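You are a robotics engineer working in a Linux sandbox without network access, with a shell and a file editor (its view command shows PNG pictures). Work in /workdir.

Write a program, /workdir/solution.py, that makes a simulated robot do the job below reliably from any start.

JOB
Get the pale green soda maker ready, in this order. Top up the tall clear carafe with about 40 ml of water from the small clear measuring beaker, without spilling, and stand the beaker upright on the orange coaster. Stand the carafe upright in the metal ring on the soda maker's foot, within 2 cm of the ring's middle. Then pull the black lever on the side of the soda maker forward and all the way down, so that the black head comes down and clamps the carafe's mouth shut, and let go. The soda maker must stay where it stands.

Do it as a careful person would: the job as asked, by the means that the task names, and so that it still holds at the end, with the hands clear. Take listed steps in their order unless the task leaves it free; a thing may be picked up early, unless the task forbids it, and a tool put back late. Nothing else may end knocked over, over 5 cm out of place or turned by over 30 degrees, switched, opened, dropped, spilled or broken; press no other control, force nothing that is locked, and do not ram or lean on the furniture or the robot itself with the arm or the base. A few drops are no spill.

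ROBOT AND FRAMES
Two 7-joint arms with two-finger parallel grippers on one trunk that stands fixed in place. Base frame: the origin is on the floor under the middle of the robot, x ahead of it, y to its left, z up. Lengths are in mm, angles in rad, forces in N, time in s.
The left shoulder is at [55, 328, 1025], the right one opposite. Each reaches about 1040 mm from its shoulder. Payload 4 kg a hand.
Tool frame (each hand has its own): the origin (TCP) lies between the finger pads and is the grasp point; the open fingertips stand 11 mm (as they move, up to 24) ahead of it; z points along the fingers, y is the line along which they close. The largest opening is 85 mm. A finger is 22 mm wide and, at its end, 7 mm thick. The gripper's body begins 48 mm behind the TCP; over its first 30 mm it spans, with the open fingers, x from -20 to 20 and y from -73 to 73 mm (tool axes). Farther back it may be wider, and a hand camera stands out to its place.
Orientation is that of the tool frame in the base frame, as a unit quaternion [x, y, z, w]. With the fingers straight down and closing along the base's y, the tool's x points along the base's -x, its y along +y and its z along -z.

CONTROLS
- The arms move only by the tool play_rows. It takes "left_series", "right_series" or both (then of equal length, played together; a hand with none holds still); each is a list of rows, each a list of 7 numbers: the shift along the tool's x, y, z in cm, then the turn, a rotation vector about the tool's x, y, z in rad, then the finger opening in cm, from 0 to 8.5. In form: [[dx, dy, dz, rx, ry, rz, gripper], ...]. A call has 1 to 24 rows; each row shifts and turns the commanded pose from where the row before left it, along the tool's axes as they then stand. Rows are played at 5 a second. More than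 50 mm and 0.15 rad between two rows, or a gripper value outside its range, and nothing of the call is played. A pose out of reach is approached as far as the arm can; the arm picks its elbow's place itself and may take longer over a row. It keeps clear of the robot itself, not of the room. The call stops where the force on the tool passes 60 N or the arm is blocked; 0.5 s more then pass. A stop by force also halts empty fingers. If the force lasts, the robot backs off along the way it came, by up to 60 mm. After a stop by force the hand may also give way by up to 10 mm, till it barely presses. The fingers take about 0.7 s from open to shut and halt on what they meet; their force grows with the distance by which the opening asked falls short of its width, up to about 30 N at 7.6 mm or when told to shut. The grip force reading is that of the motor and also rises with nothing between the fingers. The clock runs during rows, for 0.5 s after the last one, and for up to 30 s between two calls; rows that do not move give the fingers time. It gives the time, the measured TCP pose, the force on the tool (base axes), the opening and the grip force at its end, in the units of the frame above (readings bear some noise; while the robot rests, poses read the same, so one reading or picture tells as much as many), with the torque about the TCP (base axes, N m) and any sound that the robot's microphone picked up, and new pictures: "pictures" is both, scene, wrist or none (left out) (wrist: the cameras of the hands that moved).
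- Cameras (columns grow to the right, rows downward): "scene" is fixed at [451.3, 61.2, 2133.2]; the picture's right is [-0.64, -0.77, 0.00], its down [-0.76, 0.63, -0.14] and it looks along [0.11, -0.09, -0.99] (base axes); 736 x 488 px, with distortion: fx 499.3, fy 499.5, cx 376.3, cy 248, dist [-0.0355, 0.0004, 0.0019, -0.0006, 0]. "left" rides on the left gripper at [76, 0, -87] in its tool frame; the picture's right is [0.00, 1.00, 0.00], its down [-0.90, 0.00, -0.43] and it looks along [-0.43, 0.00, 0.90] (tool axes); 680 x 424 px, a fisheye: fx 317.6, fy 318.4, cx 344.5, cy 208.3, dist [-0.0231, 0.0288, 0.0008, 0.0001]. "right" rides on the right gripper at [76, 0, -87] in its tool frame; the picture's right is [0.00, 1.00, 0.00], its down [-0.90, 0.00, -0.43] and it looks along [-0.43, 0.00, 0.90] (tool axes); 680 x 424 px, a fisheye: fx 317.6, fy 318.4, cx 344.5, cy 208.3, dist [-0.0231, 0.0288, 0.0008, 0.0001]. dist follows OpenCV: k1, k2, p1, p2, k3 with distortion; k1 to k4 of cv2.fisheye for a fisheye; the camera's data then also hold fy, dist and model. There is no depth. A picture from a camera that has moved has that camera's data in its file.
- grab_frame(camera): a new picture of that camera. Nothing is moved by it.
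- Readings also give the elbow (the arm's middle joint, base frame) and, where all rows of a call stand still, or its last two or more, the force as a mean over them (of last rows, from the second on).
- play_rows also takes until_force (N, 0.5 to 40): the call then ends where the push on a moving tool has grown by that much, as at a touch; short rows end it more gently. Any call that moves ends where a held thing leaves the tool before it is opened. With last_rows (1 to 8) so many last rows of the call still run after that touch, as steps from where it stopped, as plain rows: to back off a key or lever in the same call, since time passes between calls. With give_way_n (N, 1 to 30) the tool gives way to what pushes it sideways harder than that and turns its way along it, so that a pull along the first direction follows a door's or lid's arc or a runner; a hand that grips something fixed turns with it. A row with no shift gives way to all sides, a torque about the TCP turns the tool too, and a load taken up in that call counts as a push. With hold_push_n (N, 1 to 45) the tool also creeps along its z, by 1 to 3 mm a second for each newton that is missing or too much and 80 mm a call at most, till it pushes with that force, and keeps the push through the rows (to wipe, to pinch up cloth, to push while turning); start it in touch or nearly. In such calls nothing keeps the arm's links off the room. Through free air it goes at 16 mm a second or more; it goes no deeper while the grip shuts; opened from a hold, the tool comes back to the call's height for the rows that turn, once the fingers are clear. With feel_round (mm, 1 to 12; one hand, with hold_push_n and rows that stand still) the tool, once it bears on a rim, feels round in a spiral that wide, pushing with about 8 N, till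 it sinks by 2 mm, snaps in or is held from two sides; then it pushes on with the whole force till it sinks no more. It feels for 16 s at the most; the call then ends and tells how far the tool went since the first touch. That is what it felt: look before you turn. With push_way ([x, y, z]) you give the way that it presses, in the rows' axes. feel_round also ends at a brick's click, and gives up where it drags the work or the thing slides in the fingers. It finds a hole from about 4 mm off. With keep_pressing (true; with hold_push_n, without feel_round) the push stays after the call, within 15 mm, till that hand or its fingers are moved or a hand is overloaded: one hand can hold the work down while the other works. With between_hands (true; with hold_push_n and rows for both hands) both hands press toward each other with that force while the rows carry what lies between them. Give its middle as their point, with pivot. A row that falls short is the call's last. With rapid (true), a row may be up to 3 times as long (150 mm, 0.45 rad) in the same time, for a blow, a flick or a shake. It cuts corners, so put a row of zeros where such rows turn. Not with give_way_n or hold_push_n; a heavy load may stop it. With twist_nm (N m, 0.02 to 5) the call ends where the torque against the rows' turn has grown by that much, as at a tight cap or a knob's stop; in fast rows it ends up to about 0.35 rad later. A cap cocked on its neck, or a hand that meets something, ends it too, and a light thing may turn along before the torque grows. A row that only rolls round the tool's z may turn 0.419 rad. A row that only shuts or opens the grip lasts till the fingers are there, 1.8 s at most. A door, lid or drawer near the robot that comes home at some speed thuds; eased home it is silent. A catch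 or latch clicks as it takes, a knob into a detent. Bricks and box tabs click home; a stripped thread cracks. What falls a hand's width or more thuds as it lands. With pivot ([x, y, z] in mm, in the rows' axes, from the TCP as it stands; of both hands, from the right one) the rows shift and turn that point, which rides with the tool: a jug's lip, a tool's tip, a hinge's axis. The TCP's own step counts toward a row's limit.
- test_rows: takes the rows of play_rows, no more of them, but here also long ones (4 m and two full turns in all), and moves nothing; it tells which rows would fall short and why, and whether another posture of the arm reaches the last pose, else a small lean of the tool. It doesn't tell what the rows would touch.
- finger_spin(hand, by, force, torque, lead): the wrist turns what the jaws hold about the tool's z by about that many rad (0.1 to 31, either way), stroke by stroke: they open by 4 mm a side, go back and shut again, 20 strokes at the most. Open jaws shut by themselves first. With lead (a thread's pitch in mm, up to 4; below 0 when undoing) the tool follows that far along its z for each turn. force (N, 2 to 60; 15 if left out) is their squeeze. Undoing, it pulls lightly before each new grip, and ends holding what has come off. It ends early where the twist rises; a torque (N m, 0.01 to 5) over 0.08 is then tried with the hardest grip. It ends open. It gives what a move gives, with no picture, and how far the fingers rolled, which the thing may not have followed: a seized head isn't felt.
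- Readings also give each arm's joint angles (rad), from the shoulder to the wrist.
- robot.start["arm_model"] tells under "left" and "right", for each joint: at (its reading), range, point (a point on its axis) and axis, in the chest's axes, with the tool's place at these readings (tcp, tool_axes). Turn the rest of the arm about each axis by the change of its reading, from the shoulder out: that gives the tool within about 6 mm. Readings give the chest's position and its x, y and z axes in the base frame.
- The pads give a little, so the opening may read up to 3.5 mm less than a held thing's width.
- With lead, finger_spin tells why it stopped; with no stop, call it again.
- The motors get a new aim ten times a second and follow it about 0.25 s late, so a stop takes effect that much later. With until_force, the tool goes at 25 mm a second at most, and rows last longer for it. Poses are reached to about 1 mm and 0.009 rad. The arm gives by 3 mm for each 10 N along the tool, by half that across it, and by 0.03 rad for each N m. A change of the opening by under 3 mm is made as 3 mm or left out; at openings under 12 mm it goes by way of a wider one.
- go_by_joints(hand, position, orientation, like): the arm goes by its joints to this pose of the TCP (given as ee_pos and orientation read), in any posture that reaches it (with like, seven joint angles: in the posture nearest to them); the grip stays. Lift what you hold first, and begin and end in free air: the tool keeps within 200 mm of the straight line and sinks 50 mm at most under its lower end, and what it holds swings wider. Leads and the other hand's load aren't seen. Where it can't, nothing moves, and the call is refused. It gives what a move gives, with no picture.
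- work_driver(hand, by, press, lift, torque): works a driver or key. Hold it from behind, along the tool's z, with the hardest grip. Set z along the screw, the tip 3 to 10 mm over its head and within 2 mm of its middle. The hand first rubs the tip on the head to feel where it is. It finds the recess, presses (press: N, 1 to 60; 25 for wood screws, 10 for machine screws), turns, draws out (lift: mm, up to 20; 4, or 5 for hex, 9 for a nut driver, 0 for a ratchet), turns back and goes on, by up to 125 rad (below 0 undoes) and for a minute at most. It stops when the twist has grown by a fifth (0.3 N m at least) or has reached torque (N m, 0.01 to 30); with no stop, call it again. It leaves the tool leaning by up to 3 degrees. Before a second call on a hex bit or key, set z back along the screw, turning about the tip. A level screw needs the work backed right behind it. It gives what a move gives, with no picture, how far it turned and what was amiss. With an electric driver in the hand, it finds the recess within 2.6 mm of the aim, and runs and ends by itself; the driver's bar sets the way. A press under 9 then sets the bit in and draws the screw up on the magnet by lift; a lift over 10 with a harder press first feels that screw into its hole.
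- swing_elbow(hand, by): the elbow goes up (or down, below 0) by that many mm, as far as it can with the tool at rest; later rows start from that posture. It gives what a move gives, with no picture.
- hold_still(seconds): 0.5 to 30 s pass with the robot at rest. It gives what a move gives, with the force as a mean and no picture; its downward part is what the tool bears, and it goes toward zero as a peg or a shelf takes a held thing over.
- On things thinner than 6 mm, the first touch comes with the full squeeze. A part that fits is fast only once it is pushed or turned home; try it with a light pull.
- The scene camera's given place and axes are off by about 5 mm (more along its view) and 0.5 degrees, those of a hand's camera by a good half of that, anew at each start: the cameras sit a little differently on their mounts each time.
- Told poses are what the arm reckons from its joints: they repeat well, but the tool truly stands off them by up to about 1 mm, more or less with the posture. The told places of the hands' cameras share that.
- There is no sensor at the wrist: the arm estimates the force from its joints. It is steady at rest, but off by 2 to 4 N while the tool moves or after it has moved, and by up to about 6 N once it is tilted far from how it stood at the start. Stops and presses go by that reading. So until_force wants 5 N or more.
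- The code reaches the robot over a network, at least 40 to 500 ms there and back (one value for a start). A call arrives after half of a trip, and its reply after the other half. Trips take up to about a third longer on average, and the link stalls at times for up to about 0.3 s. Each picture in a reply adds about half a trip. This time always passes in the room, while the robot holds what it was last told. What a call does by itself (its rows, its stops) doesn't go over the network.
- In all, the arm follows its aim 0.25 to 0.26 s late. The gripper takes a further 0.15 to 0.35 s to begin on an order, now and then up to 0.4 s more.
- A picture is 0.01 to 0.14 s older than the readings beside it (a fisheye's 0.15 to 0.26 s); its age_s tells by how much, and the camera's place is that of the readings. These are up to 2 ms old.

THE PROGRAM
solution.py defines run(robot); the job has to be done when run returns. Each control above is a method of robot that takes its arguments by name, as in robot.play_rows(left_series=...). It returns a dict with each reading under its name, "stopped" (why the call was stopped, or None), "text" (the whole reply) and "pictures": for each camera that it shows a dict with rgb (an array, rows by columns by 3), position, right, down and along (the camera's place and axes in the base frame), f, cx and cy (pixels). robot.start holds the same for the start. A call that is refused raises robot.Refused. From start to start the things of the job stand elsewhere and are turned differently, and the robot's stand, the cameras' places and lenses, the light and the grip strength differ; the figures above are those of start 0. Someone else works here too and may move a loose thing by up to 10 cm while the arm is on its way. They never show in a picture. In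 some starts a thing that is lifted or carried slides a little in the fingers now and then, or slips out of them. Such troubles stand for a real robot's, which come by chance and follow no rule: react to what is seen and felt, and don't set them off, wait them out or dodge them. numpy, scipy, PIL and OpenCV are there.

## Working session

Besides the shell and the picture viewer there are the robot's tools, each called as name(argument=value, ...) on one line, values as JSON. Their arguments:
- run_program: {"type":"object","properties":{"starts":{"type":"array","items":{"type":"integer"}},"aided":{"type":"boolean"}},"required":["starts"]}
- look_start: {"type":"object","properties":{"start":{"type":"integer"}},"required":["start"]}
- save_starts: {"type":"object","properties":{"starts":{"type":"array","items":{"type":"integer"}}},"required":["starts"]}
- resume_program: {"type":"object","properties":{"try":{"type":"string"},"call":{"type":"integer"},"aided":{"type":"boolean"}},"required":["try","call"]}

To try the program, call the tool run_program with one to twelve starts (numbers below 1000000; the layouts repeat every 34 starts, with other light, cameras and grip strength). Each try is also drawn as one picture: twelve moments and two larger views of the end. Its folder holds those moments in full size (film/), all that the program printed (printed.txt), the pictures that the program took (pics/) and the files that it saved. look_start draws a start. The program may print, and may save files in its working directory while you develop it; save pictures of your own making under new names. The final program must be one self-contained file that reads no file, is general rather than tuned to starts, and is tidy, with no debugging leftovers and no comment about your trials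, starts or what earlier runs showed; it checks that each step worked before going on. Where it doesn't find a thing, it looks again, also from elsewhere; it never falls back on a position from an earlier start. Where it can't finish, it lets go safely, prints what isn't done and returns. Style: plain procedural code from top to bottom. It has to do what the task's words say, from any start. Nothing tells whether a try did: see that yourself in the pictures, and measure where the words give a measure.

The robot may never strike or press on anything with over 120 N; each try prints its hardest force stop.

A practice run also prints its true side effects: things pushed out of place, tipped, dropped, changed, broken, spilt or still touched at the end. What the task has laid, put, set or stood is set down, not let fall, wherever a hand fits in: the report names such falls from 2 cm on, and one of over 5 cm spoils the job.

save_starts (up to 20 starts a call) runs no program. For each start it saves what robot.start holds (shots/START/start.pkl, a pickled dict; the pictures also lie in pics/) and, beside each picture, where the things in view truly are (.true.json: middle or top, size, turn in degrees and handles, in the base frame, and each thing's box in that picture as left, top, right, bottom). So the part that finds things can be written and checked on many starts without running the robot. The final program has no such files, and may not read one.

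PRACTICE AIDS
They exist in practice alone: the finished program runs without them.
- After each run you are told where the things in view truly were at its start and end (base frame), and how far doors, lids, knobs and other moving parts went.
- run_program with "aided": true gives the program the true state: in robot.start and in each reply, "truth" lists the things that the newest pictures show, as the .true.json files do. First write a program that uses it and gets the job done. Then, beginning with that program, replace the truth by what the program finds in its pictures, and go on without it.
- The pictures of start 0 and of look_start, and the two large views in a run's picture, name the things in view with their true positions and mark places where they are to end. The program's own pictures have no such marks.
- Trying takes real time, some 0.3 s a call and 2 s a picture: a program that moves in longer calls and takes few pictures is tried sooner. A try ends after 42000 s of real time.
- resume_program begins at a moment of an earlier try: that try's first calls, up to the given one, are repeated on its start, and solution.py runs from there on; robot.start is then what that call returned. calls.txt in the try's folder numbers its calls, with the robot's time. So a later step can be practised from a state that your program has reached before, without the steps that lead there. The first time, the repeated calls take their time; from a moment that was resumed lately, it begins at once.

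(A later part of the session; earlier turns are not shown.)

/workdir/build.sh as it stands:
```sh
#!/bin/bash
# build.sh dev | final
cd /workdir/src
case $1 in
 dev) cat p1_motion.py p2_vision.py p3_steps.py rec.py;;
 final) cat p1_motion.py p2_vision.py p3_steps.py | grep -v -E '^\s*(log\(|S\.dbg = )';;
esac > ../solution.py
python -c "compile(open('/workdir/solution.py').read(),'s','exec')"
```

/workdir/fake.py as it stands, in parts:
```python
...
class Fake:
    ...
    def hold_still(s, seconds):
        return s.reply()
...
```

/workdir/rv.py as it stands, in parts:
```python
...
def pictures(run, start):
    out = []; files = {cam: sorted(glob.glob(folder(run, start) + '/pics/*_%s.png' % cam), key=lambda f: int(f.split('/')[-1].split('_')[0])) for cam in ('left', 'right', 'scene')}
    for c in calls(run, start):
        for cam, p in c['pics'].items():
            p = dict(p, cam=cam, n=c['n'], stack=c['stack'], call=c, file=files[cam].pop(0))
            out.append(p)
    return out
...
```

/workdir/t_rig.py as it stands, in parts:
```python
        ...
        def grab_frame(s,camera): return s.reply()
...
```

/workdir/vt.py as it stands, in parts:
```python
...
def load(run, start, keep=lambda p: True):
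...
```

View /workdir/v/a.png

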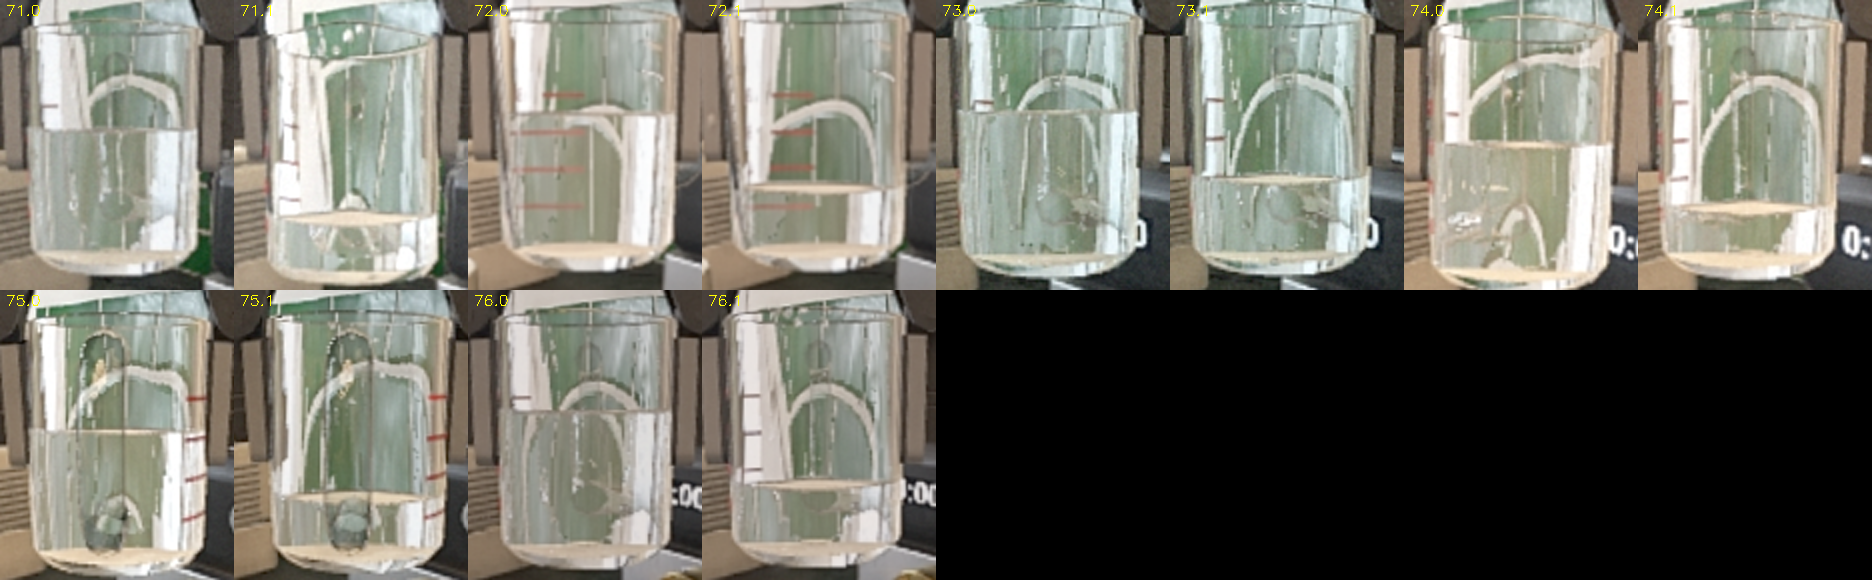

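View /workdir/v/b.png

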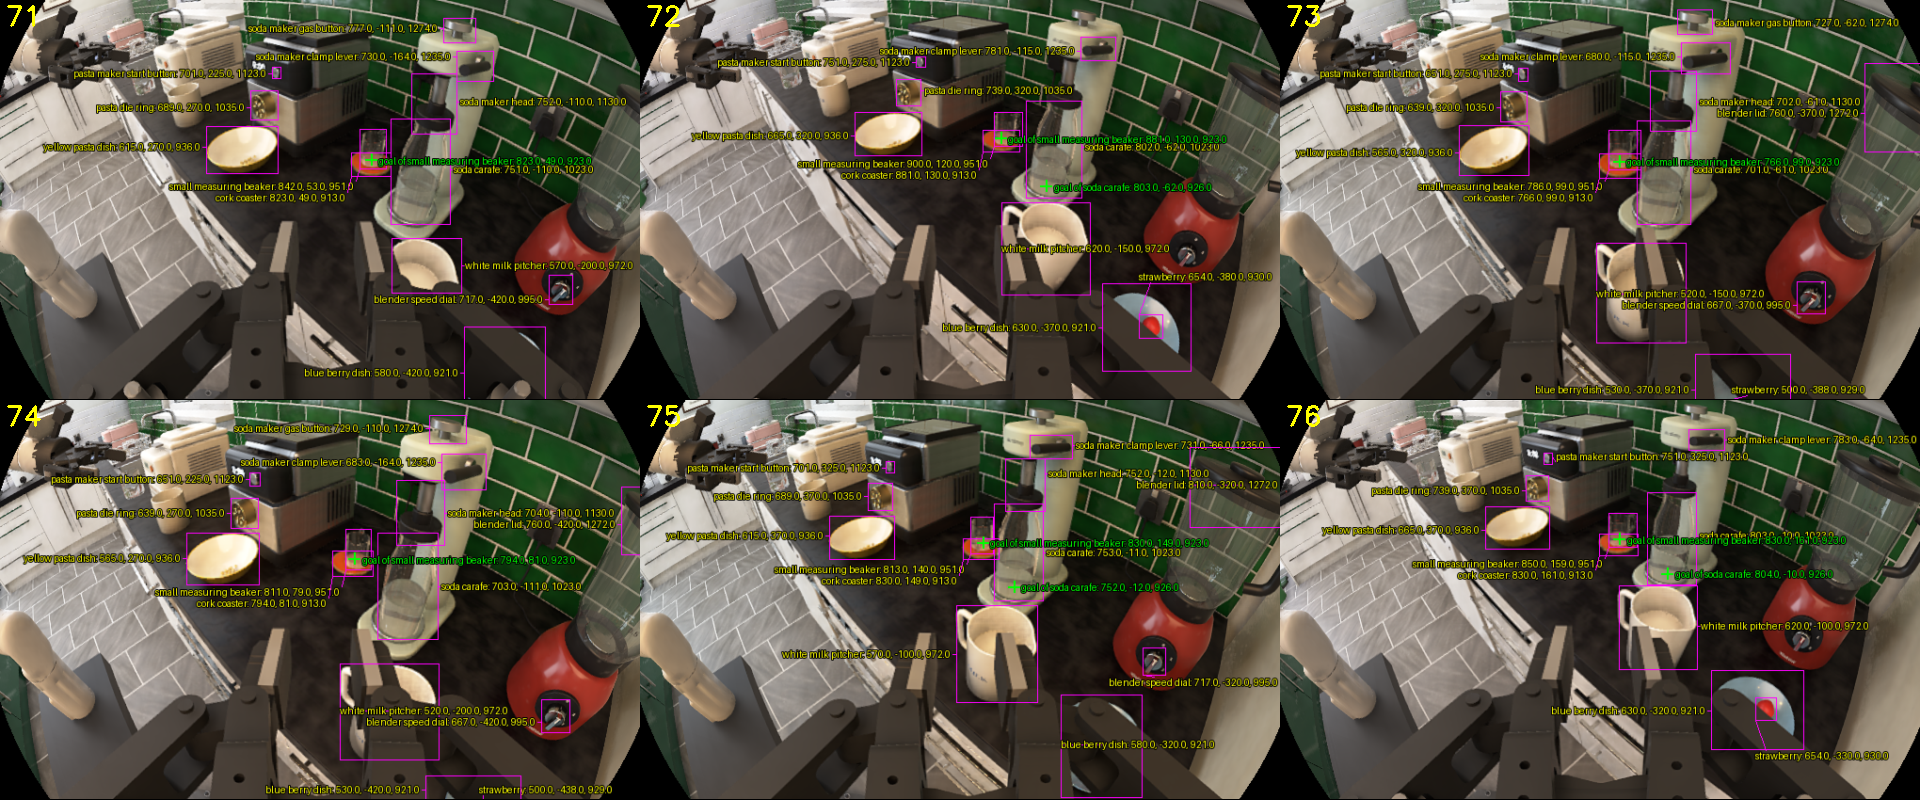

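run_program(starts=[77,78,80,81,82,83])

```text
start 77: the program ran to its end; ended at 528 s after 246 calls; force stops 0; side effects: none; picture: runs/046_start77/film.png
truly, at the start (base frame, mm): small measuring beaker middle [516.0, 177.0, 945.0], turned -3.0 degrees; soda carafe middle [583.0, -9.0, 1007.0], turned 81.0 degrees; cork coaster middle [859.0, 135.0, 913.0], turned -168.0 degrees; soda maker stand top [755.0, -60.0, 926.0], turned -90.0 degrees; soda maker clamp lever middle [770.0, -114.0, 1268.0], turned to 0.1 degrees (shut 0.0, open 85.0); strawberry middle [550.0, -388.0, 929.0], turned -154.0 degrees; strawberry middle [581.0, -347.0, 929.0], turned 86.0 degrees; blue berry dish middle [580.0, -370.0, 921.0], turned 90.0 degrees; strawberry middle [604.0, -380.0, 930.0], turned -29.0 degrees; white milk pitcher middle [570.0, -150.0, 972.0], turned -90.0 degrees; yellow pasta dish middle [615.0, 320.0, 936.0], turned 90.0 degrees; pasta die ring middle [689.0, 320.0, 1035.0], turned to 60.0 degrees (shut 0.0, open 60.0); pasta maker start button middle [701.0, 275.0, 1123.0], slid to -0.0 (shut 0.0, open 3.0); blender speed dial middle [717.0, -370.0, 995.0], turned to 0.0 degrees (shut 0.0, open 120.0); flour crock middle [610.0, 660.0, 965.0], turned -90.0 degrees; blender jug middle [810.0, -395.0, 1163.0], turned -90.0 degrees
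truly, at the end (base frame, mm): small measuring beaker middle [879.0, 135.0, 951.0], turned -179.0 degrees; soda carafe middle [753.0, -58.0, 1023.0], turned 66.0 degrees; cork coaster middle [859.0, 135.0, 913.0], turned -168.0 degrees; soda maker clamp lever middle [732.0, -113.0, 1235.0], turned to 85.0 degrees (shut 0.0, open 85.0); pasta maker start button middle [701.0, 275.0, 1123.0], slid to -0.0 (shut 0.0, open 3.0); white milk pitcher middle [570.0, -150.0, 972.0], turned -90.0 degrees; pasta die ring middle [689.0, 320.0, 1035.0], turned to 60.0 degrees (shut 0.0, open 60.0); yellow pasta dish middle [615.0, 320.0, 936.0], turned 90.0 degrees; strawberry middle [581.0, -347.0, 929.0], turned 86.0 degrees; strawberry middle [550.0, -388.0, 929.0], turned -154.0 degrees; blue berry dish middle [580.0, -370.0, 921.0], turned 90.0 degrees; strawberry middle [604.0, -380.0, 930.0], turned -29.0 degrees; soda maker head middle [754.0, -60.0, 1130.0], slid to 51.9 (shut 0.0, open 53.0); soda maker gas button middle [779.0, -60.0, 1274.0], slid to -0.0 (shut 0.0, open 8.0); blender speed dial middle [717.0, -370.0, 995.0], turned to 0.0 degrees (shut 0.0, open 120.0); blender lid middle [810.0, -370.0, 1272.0], turned -90.0 degrees
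truly, parts that move: soda maker clamp lever turns from 0 (shut) to 85 (open) degrees: 0.1 at the start, 0.1 to 85 on the way, 85 at the end; pasta die ring turns from 0 (shut) to 60 (open) degrees: 60 at the start, 60 to 60 on the way, 60 at the end; pasta maker start button slides from 0 (shut) to 3 (open) mm: -0 at the start, -0 to -0 on the way, -0 at the end; blender speed dial turns from 0 (shut) to 120 (open) degrees: 0 at the start, 0 to 0 on the way, 0 at the end; soda maker head slides from 0 (shut) to 53 (open) mm: 0.2 at the start, 0.2 to 51.9 on the way, 51.9 at the end; soda maker gas button slides from 0 (shut) to 8 (open) mm: -0 at the start, -0 to -0 on the way, -0 at the end; pasta maker lid turns from 0 (shut) to 98 (open) degrees: -0 at the start, -0 to -0 on the way, -0 at the end; cutlery top drawer slides from 0 (shut) to 445 (open) mm: 0 at the start, 0 to 0 on the way, 0 at the end
Done: about 39 ml added, beaker on the coaster, carafe clamped in the ring.

start 78: the program ran to its end; ended at 1088 s after 442 calls; force stops 0; side effects: egg measure tipped; spilled 68 ml or g; egg measure was dropped, not set down; something was spilt; picture: runs/046_start78/film.png
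truly, at the start (base frame, mm): small measuring beaker middle [641.0, 226.0, 945.0], turned 174.0 degrees; soda carafe middle [542.0, 55.0, 1007.0], turned 44.0 degrees; cork coaster middle [837.0, 125.0, 913.0], turned 179.0 degrees; soda maker stand top [755.0, -10.0, 926.0], turned -90.0 degrees; soda maker clamp lever middle [770.0, -64.0, 1268.0], turned to 0.1 degrees (shut 0.0, open 85.0); strawberry middle [550.0, -338.0, 929.0], turned -154.0 degrees; strawberry middle [581.0, -297.0, 929.0], turned 86.0 degrees; blue berry dish middle [580.0, -320.0, 921.0], turned 90.0 degrees; strawberry middle [604.0, -330.0, 930.0], turned -29.0 degrees; yellow pasta dish middle [615.0, 370.0, 936.0], turned 90.0 degrees; pasta maker start button middle [701.0, 325.0, 1123.0], slid to -0.0 (shut 0.0, open 3.0); pasta die ring middle [689.0, 370.0, 1035.0], turned to 60.0 degrees (shut 0.0, open 60.0); white milk pitcher middle [570.0, -100.0, 972.0], turned -90.0 degrees; blender speed dial middle [717.0, -320.0, 995.0], turned to 0.0 degrees (shut 0.0, open 120.0); blender jug middle [810.0, -345.0, 1163.0], turned -90.0 degrees
truly, at the end (base frame, mm): small measuring beaker middle [679.0, 184.0, 929.0], turned 165.0 degrees; soda carafe middle [542.0, 55.0, 1007.0], turned 44.0 degrees; cork coaster middle [837.0, 125.0, 913.0], turned 179.0 degrees; soda maker stand top [755.0, -10.0, 926.0], turned -90.0 degrees; soda maker clamp lever middle [770.0, -64.0, 1268.0], turned to 0.1 degrees (shut 0.0, open 85.0); white milk pitcher middle [570.0, -100.0, 972.0], turned -90.0 degrees; strawberry middle [581.0, -297.0, 929.0], turned 86.0 degrees; strawberry middle [550.0, -338.0, 929.0], turned -154.0 degrees; pasta maker start button middle [701.0, 325.0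, 1123.0], slid to -0.0 (shut 0.0, open 3.0); blue berry dish middle [580.0, -320.0, 921.0], turned 90.0 degrees; strawberry middle [604.0, -330.0, 930.0], turned -29.0 degrees; soda maker head middle [755.0, -10.0, 1182.0], slid to 0.2 (shut 0.0, open 53.0); blender speed dial middle [717.0, -320.0, 995.0], turned to 0.0 degrees (shut 0.0, open 120.0); soda maker gas button middle [780.0, -10.0, 1274.0], slid to -0.0 (shut 0.0, open 8.0); pasta die ring middle [689.0, 370.0, 1035.0], turned to 60.0 degrees (shut 0.0, open 60.0); blender lid middle [810.0, -320.0, 1272.0], turned -90.0 degrees
truly, parts that move: soda maker clamp lever turns from 0 (shut) to 85 (open) degrees: 0.1 at the start, 0.1 to 0.1 on the way, 0.1 at the end; pasta maker start button slides from 0 (shut) to 3 (open) mm: -0 at the start, -0 to -0 on the way, -0 at the end; pasta die ring turns from 0 (shut) to 60 (open) degrees: 60 at the start, 60 to 60 on the way, 60 at the end; blender speed dial turns from 0 (shut) to 120 (open) degrees: 0 at the start, 0 to 0 on the way, 0 at the end; soda maker head slides from 0 (shut) to 53 (open) mm: 0.2 at the start, 0.2 to 0.2 on the way, 0.2 at the end; soda maker gas button slides from 0 (shut) to 8 (open) mm: -0 at the start, -0 to -0 on the way, -0 at the end; pasta maker lid turns from 0 (shut) to 98 (open) degrees: -0 at the start, -0 to -0 on the way, -0 at the end; cutlery top drawer slides from 0 (shut) to 445 (open) mm: 0 at the start, 0 to 0 on the way, 0 at the end
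Looking again, because the beaker is not seen as it stood
Looking again, because the beaker is not seen as it stood
Looking again, because the beaker slipped out of the fingers
Looking again, because the beaker was not found
Looking again, because the beaker was not found
Looking again, because the beaker was not found
Looking again, because the beaker was not found
Looking again, because the beaker was not found
Looking again, because the beaker was not found
Looking again, because the beaker was not found
Looking again, because the beaker was not found
Looking again, because the beaker was not found
Not done: top up the carafe, stand the beaker on the coaster, stand the carafe in the ring, pull the lever down, clear the hands

start 80: the program ran to its end; ended at 914 s after 386 calls; force stops 0; side effects: spilled 9 ml or g; something was spilt; picture: runs/046_start80/film.png
truly, at the start (base frame, mm): small measuring beaker middle [585.0, -33.0, 945.0], turned 174.0 degrees; soda carafe middle [533.0, 88.0, 1007.0], turned -45.0 degrees; cork coaster middle [758.0, 91.0, 913.0], turned 29.0 degrees; soda maker stand top [755.0, -60.0, 926.0], turned -90.0 degrees; soda maker clamp lever middle [770.0, -114.0, 1268.0], turned to 0.1 degrees (shut 0.0, open 85.0); strawberry middle [550.0, -388.0, 929.0], turned -154.0 degrees; strawberry middle [581.0, -347.0, 929.0], turned 86.0 degrees; blue berry dish middle [580.0, -370.0, 921.0], turned 90.0 degrees; strawberry middle [604.0, -380.0, 930.0], turned -29.0 degrees; white milk pitcher middle [570.0, -150.0, 972.0], turned -90.0 degrees; yellow pasta dish middle [615.0, 320.0, 936.0], turned 90.0 degrees; pasta die ring middle [689.0, 320.0, 1035.0], turned to 60.0 degrees (shut 0.0, open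 60.0); pasta maker start button middle [701.0, 275.0, 1123.0], slid to -0.0 (shut 0.0, open 3.0); blender speed dial middle [717.0, -370.0, 995.0], turned to 0.0 degrees (shut 0.0, open 120.0); flour crock middle [610.0, 660.0, 965.0], turned -90.0 degrees; blender jug middle [810.0, -395.0, 1163.0], turned -90.0 degrees
truly, at the end (base frame, mm): small measuring beaker middle [777.0, 87.0, 951.0], turned 166.0 degrees; soda carafe middle [753.0, -61.0, 1023.0], turned -74.0 degrees; cork coaster middle [758.0, 91.0, 913.0], turned 29.0 degrees; soda maker clamp lever middle [733.0, -113.0, 1235.0], turned to 85.0 degrees (shut 0.0, open 85.0); pasta maker start button middle [701.0, 275.0, 1123.0], slid to -0.0 (shut 0.0, open 3.0); white milk pitcher middle [570.0, -150.0, 972.0], turned -90.0 degrees; pasta die ring middle [689.0, 320.0, 1035.0], turned to 60.0 degrees (shut 0.0, open 60.0); yellow pasta dish middle [615.0, 320.0, 936.0], turned 90.0 degrees; strawberry middle [581.0, -347.0, 929.0], turned 86.0 degrees; strawberry middle [550.0, -388.0, 929.0], turned -154.0 degrees; blue berry dish middle [580.0, -370.0, 921.0], turned 90.0 degrees; strawberry middle [604.0, -380.0, 930.0], turned -29.0 degrees; soda maker head middle [754.0, -60.0, 1130.0], slid to 51.9 (shut 0.0, open 53.0); soda maker gas button middle [779.0, -60.0, 1274.0], slid to -0.0 (shut 0.0, open 8.0); blender speed dial middle [717.0, -370.0, 995.0], turned to 0.0 degrees (shut 0.0, open 120.0); blender lid middle [810.0, -370.0, 1272.0], turned -90.0 degrees
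truly, parts that move: soda maker clamp lever turns from 0 (shut) to 85 (open) degrees: 0.1 at the start, 0.1 to 85 on the way, 85 at the end; pasta die ring turns from 0 (shut) to 60 (open) degrees: 60 at the start, 60 to 60 on the way, 60 at the end; pasta maker start button slides from 0 (shut) to 3 (open) mm: -0 at the start, -0 to -0 on the way, -0 at the end; blender speed dial turns from 0 (shut) to 120 (open) degrees: 0 at the start, 0 to 0 on the way, 0 at the end; soda maker head slides from 0 (shut) to 53 (open) mm: 0.2 at the start, 0.2 to 51.9 on the way, 51.9 at the end; soda maker gas button slides from 0 (shut) to 8 (open) mm: -0 at the start, -0 to -0 on the way, -0 at the end; pasta maker lid turns from 0 (shut) to 98 (open) degrees: -0 at the start, -0 to -0 on the way, -0 at the end; food tub top drawer slides from 0 (shut) to 445 (open) mm: 0 at the start, 0 to 0 on the way, 0 at the end
Looking again, because the beaker slipped out of the fingers
Looking again, because the beaker slipped out of the fingers
Looking again, because the beaker slipped out of the fingers
Done: about 38 ml added, beaker on the coaster, carafe clamped in the ring.

start 81: the program ran to its end; ended at 547 s after 279 calls; force stops 0; side effects: none; picture: runs/046_start81/film.png
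truly, at the start (base frame, mm): small measuring beaker middle [571.0, 220.0, 945.0], turned -56.0 degrees; soda carafe middle [529.0, 100.0, 1007.0], turned 73.0 degrees; cork coaster middle [780.0, 178.0, 913.0], turned -156.0 degrees; soda maker stand top [755.0, -10.0, 926.0], turned -90.0 degrees; soda maker clamp lever middle [770.0, -64.0, 1268.0], turned to 0.1 degrees (shut 0.0, open 85.0); strawberry middle [550.0, -338.0, 929.0], turned -154.0 degrees; strawberry middle [581.0, -297.0, 929.0], turned 86.0 degrees; blue berry dish middle [580.0, -320.0, 921.0], turned 90.0 degrees; strawberry middle [604.0, -330.0, 930.0], turned -29.0 degrees; yellow pasta dish middle [615.0, 370.0, 936.0], turned 90.0 degrees; pasta maker start button middle [701.0, 325.0, 1123.0], slid to -0.0 (shut 0.0, open 3.0); pasta die ring middle [689.0, 370.0, 1035.0], turned to 60.0 degrees (shut 0.0, open 60.0); white milk pitcher middle [570.0, -100.0, 972.0], turned -90.0 degrees; blender speed dial middle [717.0, -320.0, 995.0], turned to 0.0 degrees (shut 0.0, open 120.0); blender jug middle [810.0, -345.0, 1163.0], turned -90.0 degrees
truly, at the end (base frame, mm): small measuring beaker middle [800.0, 167.0, 951.0], turned 180.0 degrees; soda carafe middle [753.0, -9.0, 1023.0], turned 39.0 degrees; cork coaster middle [780.0, 178.0, 913.0], turned -156.0 degrees; soda maker clamp lever middle [732.0, -63.0, 1235.0], turned to 84.9 degrees (shut 0.0, open 85.0); pasta maker start button middle [701.0, 325.0, 1123.0], slid to -0.0 (shut 0.0, open 3.0); white milk pitcher middle [570.0, -100.0, 972.0], turned -90.0 degrees; pasta die ring middle [689.0, 370.0, 1035.0], turned to 60.0 degrees (shut 0.0, open 60.0); strawberry middle [550.0, -338.0, 929.0], turned -154.0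 degrees; strawberry middle [581.0, -297.0, 929.0], turned 86.0 degrees; blue berry dish middle [580.0, -320.0, 921.0], turned 90.0 degrees; yellow pasta dish middle [615.0, 370.0, 936.0], turned 90.0 degrees; strawberry middle [604.0, -330.0, 930.0], turned -29.0 degrees; blender speed dial middle [717.0, -320.0, 995.0], turned to 0.0 degrees (shut 0.0, open 120.0); blender lid middle [810.0, -320.0, 1272.0], turned -90.0 degrees; soda maker head middle [753.0, -9.0, 1130.0], slid to 51.9 (shut 0.0, open 53.0); blender jug middle [810.0, -345.0, 1163.0], turned -90.0 degrees
truly, parts that move: soda maker clamp lever turns from 0 (shut) to 85 (open) degrees: 0.1 at the start, 0.1 to 84.9 on the way, 84.9 at the end; pasta maker start button slides from 0 (shut) to 3 (open) mm: -0 at the start, -0 to -0 on the way, -0 at the end; pasta die ring turns from 0 (shut) to 60 (open) degrees: 60 at the start, 60 to 60 on the way, 60 at the end; blender speed dial turns from 0 (shut) to 120 (open) degrees: 0 at the start, 0 to 0 on the way, 0 at the end; soda maker head slides from 0 (shut) to 53 (open) mm: 0.2 at the start, 0.2 to 51.9 on the way, 51.9 at the end; soda maker gas button slides from 0 (shut) to 8 (open) mm: -0 at the start, -0 to -0 on the way, -0 at the end; pasta maker lid turns from 0 (shut) to 98 (open) degrees: -0 at the start, -0 to -0 on the way, -0 at the end; cutlery top drawer slides from 0 (shut) to 445 (open) mm: 0 at the start, 0 to 0 on the way, 0 at the end
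Done: about 43 ml added, beaker on the coaster, carafe clamped in the ring.

start 82: the program ran to its end; ended at 462 s after 236 calls; force stops 0; side effects: none; picture: runs/046_start82/film.png
truly, at the start (base frame, mm): small measuring beaker middle [590.0, 170.0, 945.0], turned 180.0 degrees; soda carafe middle [543.0, 78.0, 1007.0], turned -153.0 degrees; cork coaster middle [732.0, 120.0, 913.0], turned -19.0 degrees; soda maker stand top [755.0, -60.0, 926.0], turned -90.0 degrees; soda maker clamp lever middle [770.0, -114.0, 1268.0], turned to 0.1 degrees (shut 0.0, open 85.0); strawberry middle [550.0, -388.0, 929.0], turned -154.0 degrees; strawberry middle [581.0, -347.0, 929.0], turned 86.0 degrees; blue berry dish middle [580.0, -370.0, 921.0], turned 90.0 degrees; strawberry middle [604.0, -380.0, 930.0], turned -29.0 degrees; white milk pitcher middle [570.0, -150.0, 972.0], turned -90.0 degrees; yellow pasta dish middle [615.0, 320.0, 936.0], turned 90.0 degrees; pasta die ring middle [689.0, 320.0, 1035.0], turned to 60.0 degrees (shut 0.0, open 60.0); pasta maker start button middle [701.0, 275.0, 1123.0], slid to -0.0 (shut 0.0, open 3.0); blender speed dial middle [717.0, -370.0, 995.0], turned to 0.0 degrees (shut 0.0, open 120.0); flour crock middle [610.0, 660.0, 965.0], turned -90.0 degrees; blender jug middle [810.0, -395.0, 1163.0], turned -90.0 degrees
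truly, at the end (base frame, mm): small measuring beaker middle [714.0, 122.0, 951.0], turned -8.0 degrees; soda carafe middle [753.0, -60.0, 1023.0], turned -180.0 degrees; cork coaster middle [732.0, 120.0, 913.0], turned -19.0 degrees; soda maker clamp lever middle [733.0, -115.0, 1235.0], turned to 85.0 degrees (shut 0.0, open 85.0); pasta maker start button middle [701.0, 275.0, 1123.0], slid to -0.0 (shut 0.0, open 3.0); white milk pitcher middle [570.0, -150.0, 972.0], turned -90.0 degrees; pasta die ring middle [689.0, 320.0, 1035.0], turned to 60.0 degrees (shut 0.0, open 60.0); yellow pasta dish middle [615.0, 320.0, 936.0], turned 90.0 degrees; strawberry middle [581.0, -347.0, 929.0], turned 86.0 degrees; strawberry middle [550.0, -388.0, 929.0], turned -154.0 degrees; blue berry dish middle [580.0, -370.0, 921.0], turned 90.0 degrees; strawberry middle [604.0, -380.0, 930.0], turned -29.0 degrees; soda maker head middle [754.0, -61.0, 1130.0], slid to 51.9 (shut 0.0, open 53.0); soda maker gas button middle [779.0, -61.0, 1274.0], slid to -0.0 (shut 0.0, open 8.0); blender speed dial middle [717.0, -370.0, 995.0], turned to 0.0 degrees (shut 0.0, open 120.0); blender lid middle [810.0, -370.0, 1272.0], turned -90.0 degrees
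truly, parts that move: soda maker clamp lever turns from 0 (shut) to 85 (open) degrees: 0.1 at the start, 0.1 to 85 on the way, 85 at the end; pasta die ring turns from 0 (shut) to 60 (open) degrees: 60 at the start, 60 to 60 on the way, 60 at the end; pasta maker start button slides from 0 (shut) to 3 (open) mm: -0 at the start, -0 to -0 on the way, -0 at the end; blender speed dial turns from 0 (shut) to 120 (open) degrees: 0 at the start, 0 to 0 on the way, 0 at the end; soda maker head slides from 0 (shut) to 53 (open) mm: 0.2 at the start, 0.2 to 51.9 on the way, 51.9 at the end; soda maker gas button slides from 0 (shut) to 8 (open) mm: -0 at the start, -0 to -0 on the way, -0 at the end; pasta maker lid turns from 0 (shut) to 98 (open) degrees: -0 at the start, -0 to -0 on the way, -0 at the end; cutlery top drawer slides from 0 (shut) to 445 (open) mm: 0 at the start, 0 to 0 on the way, 0 at the end
Done: about 39 ml added, beaker on the coaster, carafe clamped in the ring.

start 83: the program ran to its end; ended at 479 s after 255 calls; force stops 0; side effects: none; picture: runs/046_start83/film.png
truly, at the start (base frame, mm): small measuring beaker middle [512.0, 153.0, 945.0], turned 160.0 degrees; soda carafe middle [512.0, -14.0, 1007.0], turned -119.0 degrees; cork coaster middle [816.0, 110.0, 913.0], turned 109.0 degrees; soda maker clamp lever middle [720.0, -114.0, 1268.0], turned to 0.1 degrees (shut 0.0, open 85.0); strawberry middle [500.0, -388.0, 929.0], turned -154.0 degrees; strawberry middle [531.0, -347.0, 929.0], turned 86.0 degrees; blue berry dish middle [530.0, -370.0, 921.0], turned 90.0 degrees; strawberry middle [554.0, -380.0, 930.0], turned -29.0 degrees; yellow pasta dish middle [565.0, 320.0, 936.0], turned 90.0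 degrees; white milk pitcher middle [520.0, -150.0, 972.0], turned -90.0 degrees; pasta die ring middle [639.0, 320.0, 1035.0], turned to 60.0 degrees (shut 0.0, open 60.0); pasta maker start button middle [651.0, 275.0, 1123.0], slid to -0.0 (shut 0.0, open 3.0); blender speed dial middle [667.0, -370.0, 995.0], turned to 0.0 degrees (shut 0.0, open 120.0); blender jug middle [760.0, -395.0, 1163.0], turned -90.0 degrees; blender drive middle [760.0, -370.0, 1056.0], turned to 0.0 degrees (shut 0.0, open 180.0); blender lid middle [760.0, -370.0, 1272.0], turned -90.0 degrees
truly, at the end (base frame, mm): small measuring beaker middle [838.0, 110.0, 951.0], turned -180.0 degrees; soda carafe middle [703.0, -60.0, 1023.0], turned -140.0 degrees; cork coaster middle [816.0, 110.0, 913.0], turned 109.0 degrees; soda maker clamp lever middle [683.0, -113.0, 1235.0], turned to 85.0 degrees (shut 0.0, open 85.0); pasta maker start button middle [651.0, 275.0, 1123.0], slid to -0.0 (shut 0.0, open 3.0); white milk pitcher middle [520.0, -150.0, 972.0], turned -90.0 degrees; pasta die ring middle [639.0, 320.0, 1035.0], turned to 60.0 degrees (shut 0.0, open 60.0); yellow pasta dish middle [565.0, 320.0, 936.0], turned 90.0 degrees; strawberry middle [531.0, -347.0, 929.0], turned 86.0 degrees; strawberry middle [500.0, -388.0, 929.0], turned -154.0 degrees; soda maker head middle [704.0, -59.0, 1130.0], slid to 51.9 (shut 0.0, open 53.0); blue berry dish middle [530.0, -370.0, 921.0], turned 90.0 degrees; soda maker gas button middle [729.0, -60.0, 1274.0], slid to -0.0 (shut 0.0, open 8.0); strawberry middle [554.0, -380.0, 930.0], turned -29.0 degrees; blender speed dial middle [667.0, -370.0, 995.0], turned to 0.0 degrees (shut 0.0, open 120.0); blender lid middle [760.0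, -370.0, 1272.0], turned -90.0 degrees
truly, parts that move: soda maker clamp lever turns from 0 (shut) to 85 (open) degrees: 0.1 at the start, 0.1 to 85 on the way, 85 at the end; pasta die ring turns from 0 (shut) to 60 (open) degrees: 60 at the start, 60 to 60 on the way, 60 at the end; pasta maker start button slides from 0 (shut) to 3 (open) mm: -0 at the start, -0 to -0 on the way, -0 at the end; blender speed dial turns from 0 (shut) to 120 (open) degrees: 0 at the start, 0 to 0 on the way, 0 at the end; blender drive turns from 0 (shut) to 180 (open) degrees: 0 at the start, 0 to 0 on the way, 0 at the end; soda maker head slides from 0 (shut) to 53 (open) mm: 0.2 at the start, 0.2 to 51.9 on the way, 51.9 at the end; soda maker gas button slides from 0 (shut) to 8 (open) mm: -0 at the start, -0 to -0 on the way, -0 at the end; pasta maker lid turns from 0 (shut) to 98 (open) degrees: -0 at the start, -0 to -0 on the way, -0 at the end
Done: about 40 ml added, beaker on the coaster, carafe clamped in the ring.
```

```bash
cd /workdir; cat slipwhere.py | head -40; for s in 78 80; do echo == $s; python - <<E
import glob,json,numpy as np
for f in sorted(glob.glob('runs/046_start$s/pics/*_left.json'))[:34]:
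    j=json.load(open(f)); a=np.array(j['along']); r=np.array(j['right']); d=np.array(j['down'])
    z=0.90*a-0.43*d; x=-0.43*a-0.90*d; tcp=np.array(j['position'])-76*x+87*z
    print(f.split('/')[-1][:3],np.round(tcp).astype(int).tolist(),'p%.0f'%np.degrees(np.arcsin(-z[2]/np.linalg.norm(z))),end=' | ')
print()
E
done
```

```text
"""Left-hand poses at the pictures just before each new survey of a final-build try."""
import glob, json, numpy as np, sys
for d in sys.argv[1:]:
    F=sorted(glob.glob(f'runs/{d}/pics/*_left.json'),key=lambda f:int(f.split('/')[-1].split('_')[0])); R=[]
    for f in F:
        j=json.load(open(f)); r,dn,a=map(np.array,(j['right'],j['down'],j['along']))
        x=-0.9*dn-0.43*a; z=-0.43*dn+0.9*a; tcp=np.array(j['position'])-76*x+87*z
        R.append((f.split('/')[-1][:-10],np.round(tcp).astype(int),np.degrees(np.arcsin(np.clip(-z[2],-1,1)))))
    for k in range(6,len(R)-1):
        if R[k][1][2]<1000 and R[k+1][1][2]>1200 and R[k+1][2]<50: print(d,R[k][0],R[k][1].tolist(),'pitch %.0f'%R[k][2])
== 78
000 [373, 337, 1129] p90 | 008 [422, 122, 1222] p27 | 013 [524, 189, 1225] p47 | 018 [494, 405, 1227] p22 | 021 [397, 294, 1234] p20 | 053 [627, 224, 1053] p78 | 061 [400, 142, 1225] p25 | 065 [505, 208, 1225] p43 | 072 [472, 426, 1229] p20 | 075 [375, 315, 1237] p17 | 098 [627, 224, 1053] p78 | 105 [424, 92, 1222] p28 | 108 [523, 156, 1224] p49 | 116 [497, 375, 1225] p25 | 119 [401, 264, 1232] p22 | 141 [615, 223, 1053] p78 | 149 [623, 231, 984] p78 | 152 [632, 204, 985] p78 | 155 [641, 178, 985] p78 | 158 [650, 152, 985] p77 | 161 [650, 152, 985] p77 | 169 [645, 144, 1053] p77 | 176 [651, 151, 1054] p90 | 187 [440, 146, 1221] p29 | 190 [544, 216, 1225] p47 | 196 [512, 429, 1228] p21 | 200 [416, 318, 1234] p20 | 225 [393, 117, 1225] p25 | 229 [496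, 181, 1225] p44 | 235 [465, 400, 1228] p21 | 238 [368, 289, 1236] p18 | 259 [446, 106, 1220] p31 | 262 [545, 174, 1224] p52 | 269 [520, 389, 1225] p25 | 
== 80
000 [372, 335, 1129] p90 | 008 [421, 120, 1223] p28 | 013 [523, 187, 1224] p47 | 018 [494, 403, 1227] p22 | 022 [396, 292, 1234] p20 | 052 [566, -31, 1054] p90 | 061 [565, -32, 984] p90 | 069 [399, 140, 1225] p25 | 073 [504, 206, 1225] p43 | 078 [472, 424, 1229] p20 | 081 [374, 313, 1237] p18 | 106 [545, -39, 1054] p90 | 114 [545, -39, 984] p90 | 121 [423, 91, 1222] p28 | 124 [523, 154, 1224] p49 | 132 [496, 373, 1224] p25 | 135 [400, 262, 1233] p22 | 159 [513, -35, 1054] p90 | 167 [513, -35, 985] p90 | 175 [438, 144, 1222] p29 | 178 [543, 215, 1225] p48 | 184 [512, 427, 1228] p21 | 187 [415, 316, 1235] p20 | 207 [475, 12, 1052] p78 | 214 [484, 12, 984] p78 | 222 [467, 208, 1234] p79 | 236 [466, 208, 1204] p79 | 244 [557, 48, 1182] p55 | 261 [467, 209, 1235] p79 | 278 [640, 26, 1053] p79 | 286 [640, 26, 1054] p79 | 296 [632, 26, 1050] p66 | 303 [648, 31, 984] p66 | 306 [676, 45, 987] p66 | 
```

View /workdir/runs/046_start78/film.png

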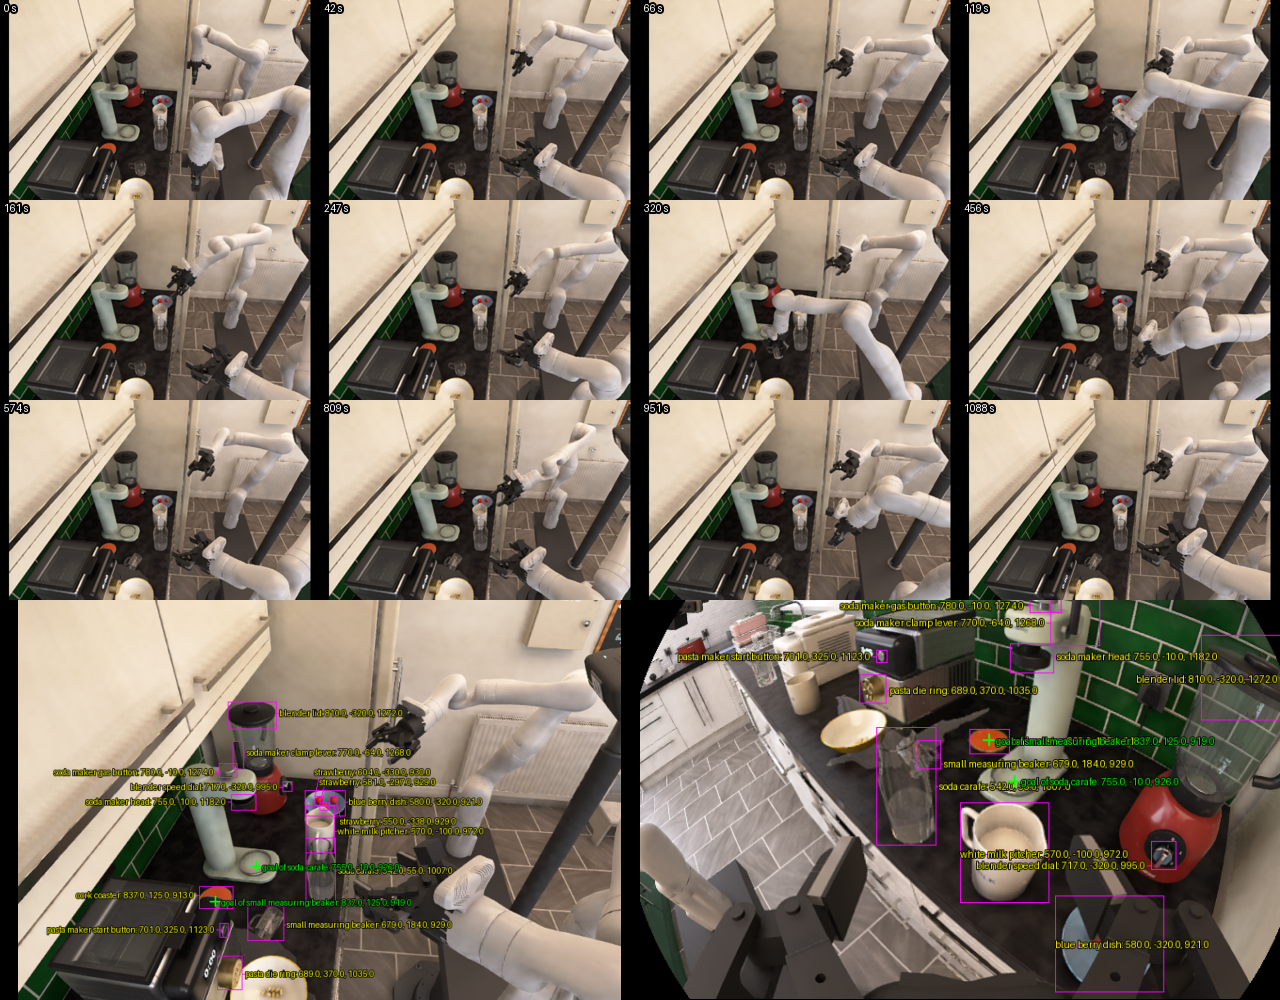

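```bash
cd /workdir && cat > pm.py <<'E'
"""pm.py RUNDIR OUT COLS NAME... : montage of middle crops of pictures."""
import cv2,numpy as np,sys
d,out,cols=sys.argv[1],sys.argv[2],int(sys.argv[3]); ims=[]
for n in sys.argv[4:]:
    im=cv2.imread(f'runs/{d}/pics/{n if "_" in n else n+"_left"}.png')[20:400,130:560]; im=np.uint8(255*(im/255.)**0.7); cv2.putText(im,n,(6,22),0,0.7,(0,255,255),2); ims.append(im)
while len(ims)%cols: ims.append(ims[0]*0)
cv2.imwrite(out,np.vstack([np.hstack(ims[k:k+cols]) for k in range(0,len(ims),cols)]))
E
python pm.py 046_start78 v/a.png 4 053 098 141 149 161 169 176 190; python pm.py 046_start80 v/b.png 4 052 061 106 114 159 167 207 214; cat runs/046_start78/calls.txt | sed -n '136,156p' | tr '\n' ';'; echo; cat runs/046_start80/calls.txt | sed -n '40,58p' | tr '\n' ';'; ls runs/046_start78 runs/046_start78/film
```

```text
136 325.8 s play_rows;137 327.3 s play_rows;138 329.5 s play_rows;139 330.7 s hold_still;140 330.8 s grab_frame;141 331.0 s grab_frame;142 332.7 s play_rows;143 336.4 s go_by_joints;144 337.5 s play_rows;145 338.6 s hold_still;146 338.8 s grab_frame;147 339.0 s grab_frame;148 340.2 s play_rows;149 344.3 s play_rows;150 346.4 s play_rows;151 347.9 s play_rows;152 350.2 s play_rows;153 351.9 s play_rows;154 357.1 s go_by_joints;155 358.2 s hold_still;156 358.4 s grab_frame;
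40 116.3 s grab_frame;41 117.7 s play_rows;42 122.1 s play_rows;43 123.8 s play_rows;44 125.5 s play_rows;45 126.9 s hold_still;46 127.3 s grab_frame;47 130.3 s play_rows;48 131.5 s play_rows;49 133.6 s play_rows;50 138.9 s go_by_joints;51 140.3 s hold_still;52 140.7 s grab_frame;53 146.6 s go_by_joints;54 147.9 s hold_still;55 148.4 s grab_frame;56 151.7 s go_by_joints;57 154.7 s go_by_joints;58 156.1 s hold_still;runs/046_start78:
calls.txt
film
film.png
pics
printed.txt
solution.py

runs/046_start78/film:
00_0s.png
01_42s.png
02_66s.png
03_119s.png
04_161s.png
05_247s.png
06_320s.png
07_456s.png
08_574s.png
09_809s.png
10_951s.png
11_1088s.png
```

View /workdir/v/a.png

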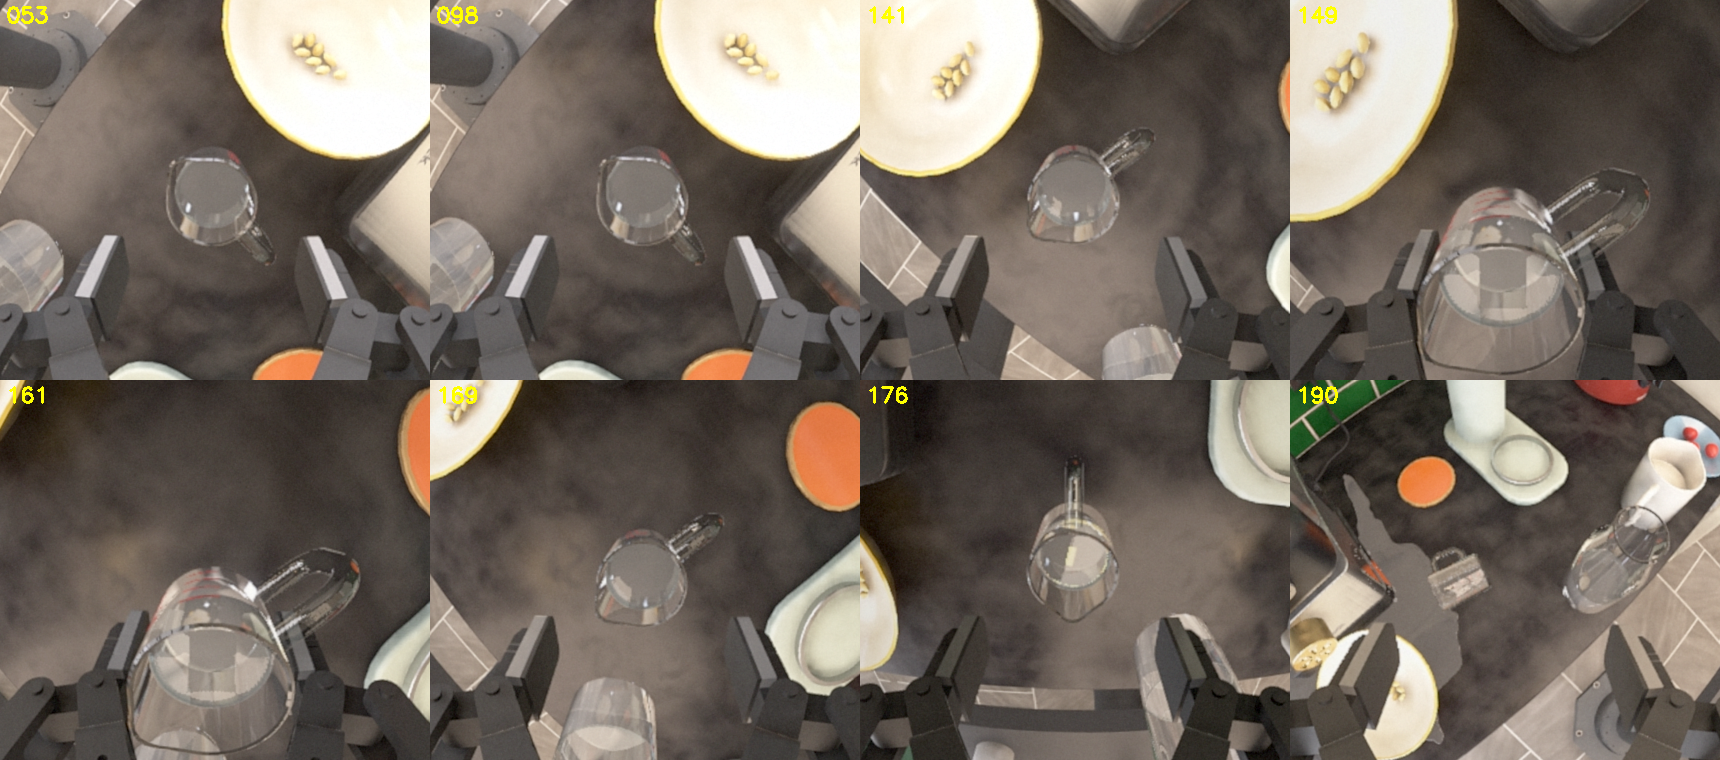

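View /workdir/v/b.png

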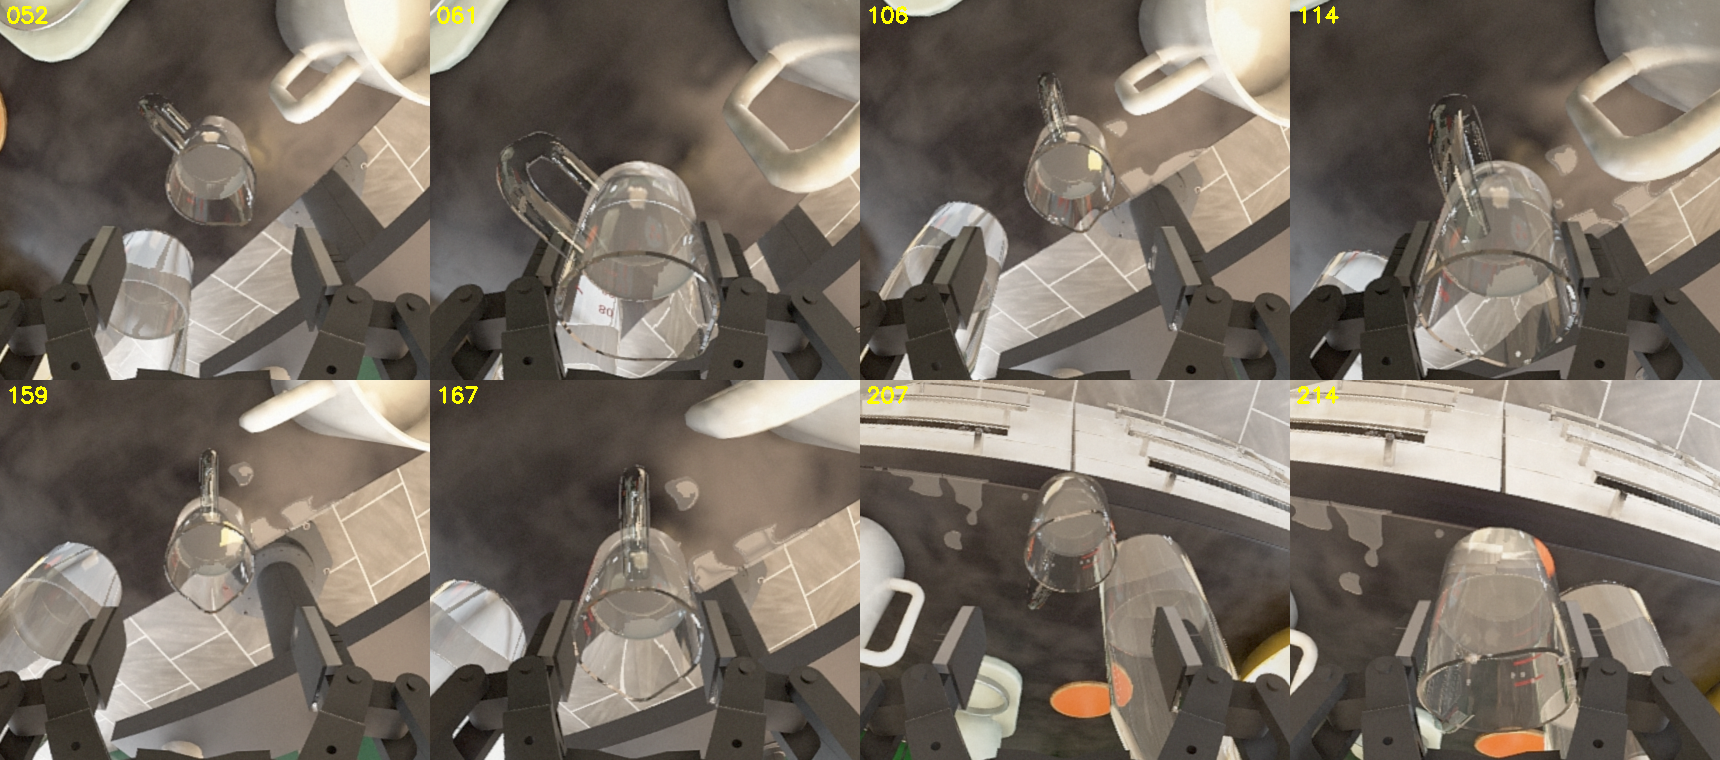

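```bash
cd /workdir && cat > solution.py <<'E'
def show(tag, r):
    print(tag, {k: r.get(k) for k in ('time', 'left_ee_pos', 'left_finger_gap', 'left_grasp_force', 'left_ft_force', 'stopped')})
    print('   ', [l for l in r.get('text', '').split('\n') if l and not l.startswith(('time', 'left_', 'right_', 'chest', 'truth'))][:3])
    for t in r.get('truth') or []:
        if 'beaker' in t['name']: print('   ', {k: t.get(k) for k in ('centre', 'yaw', 'tilt', 'foot_top_z')})


def run(robot):
    show('start', robot.start)
    show('left', robot.grab_frame(camera='left'))
    show('hold', robot.hold_still(seconds=1.0))
    show('left', robot.grab_frame(camera='left'))
    robot.grab_frame(camera='right')
E
```

```text
(no output)
```

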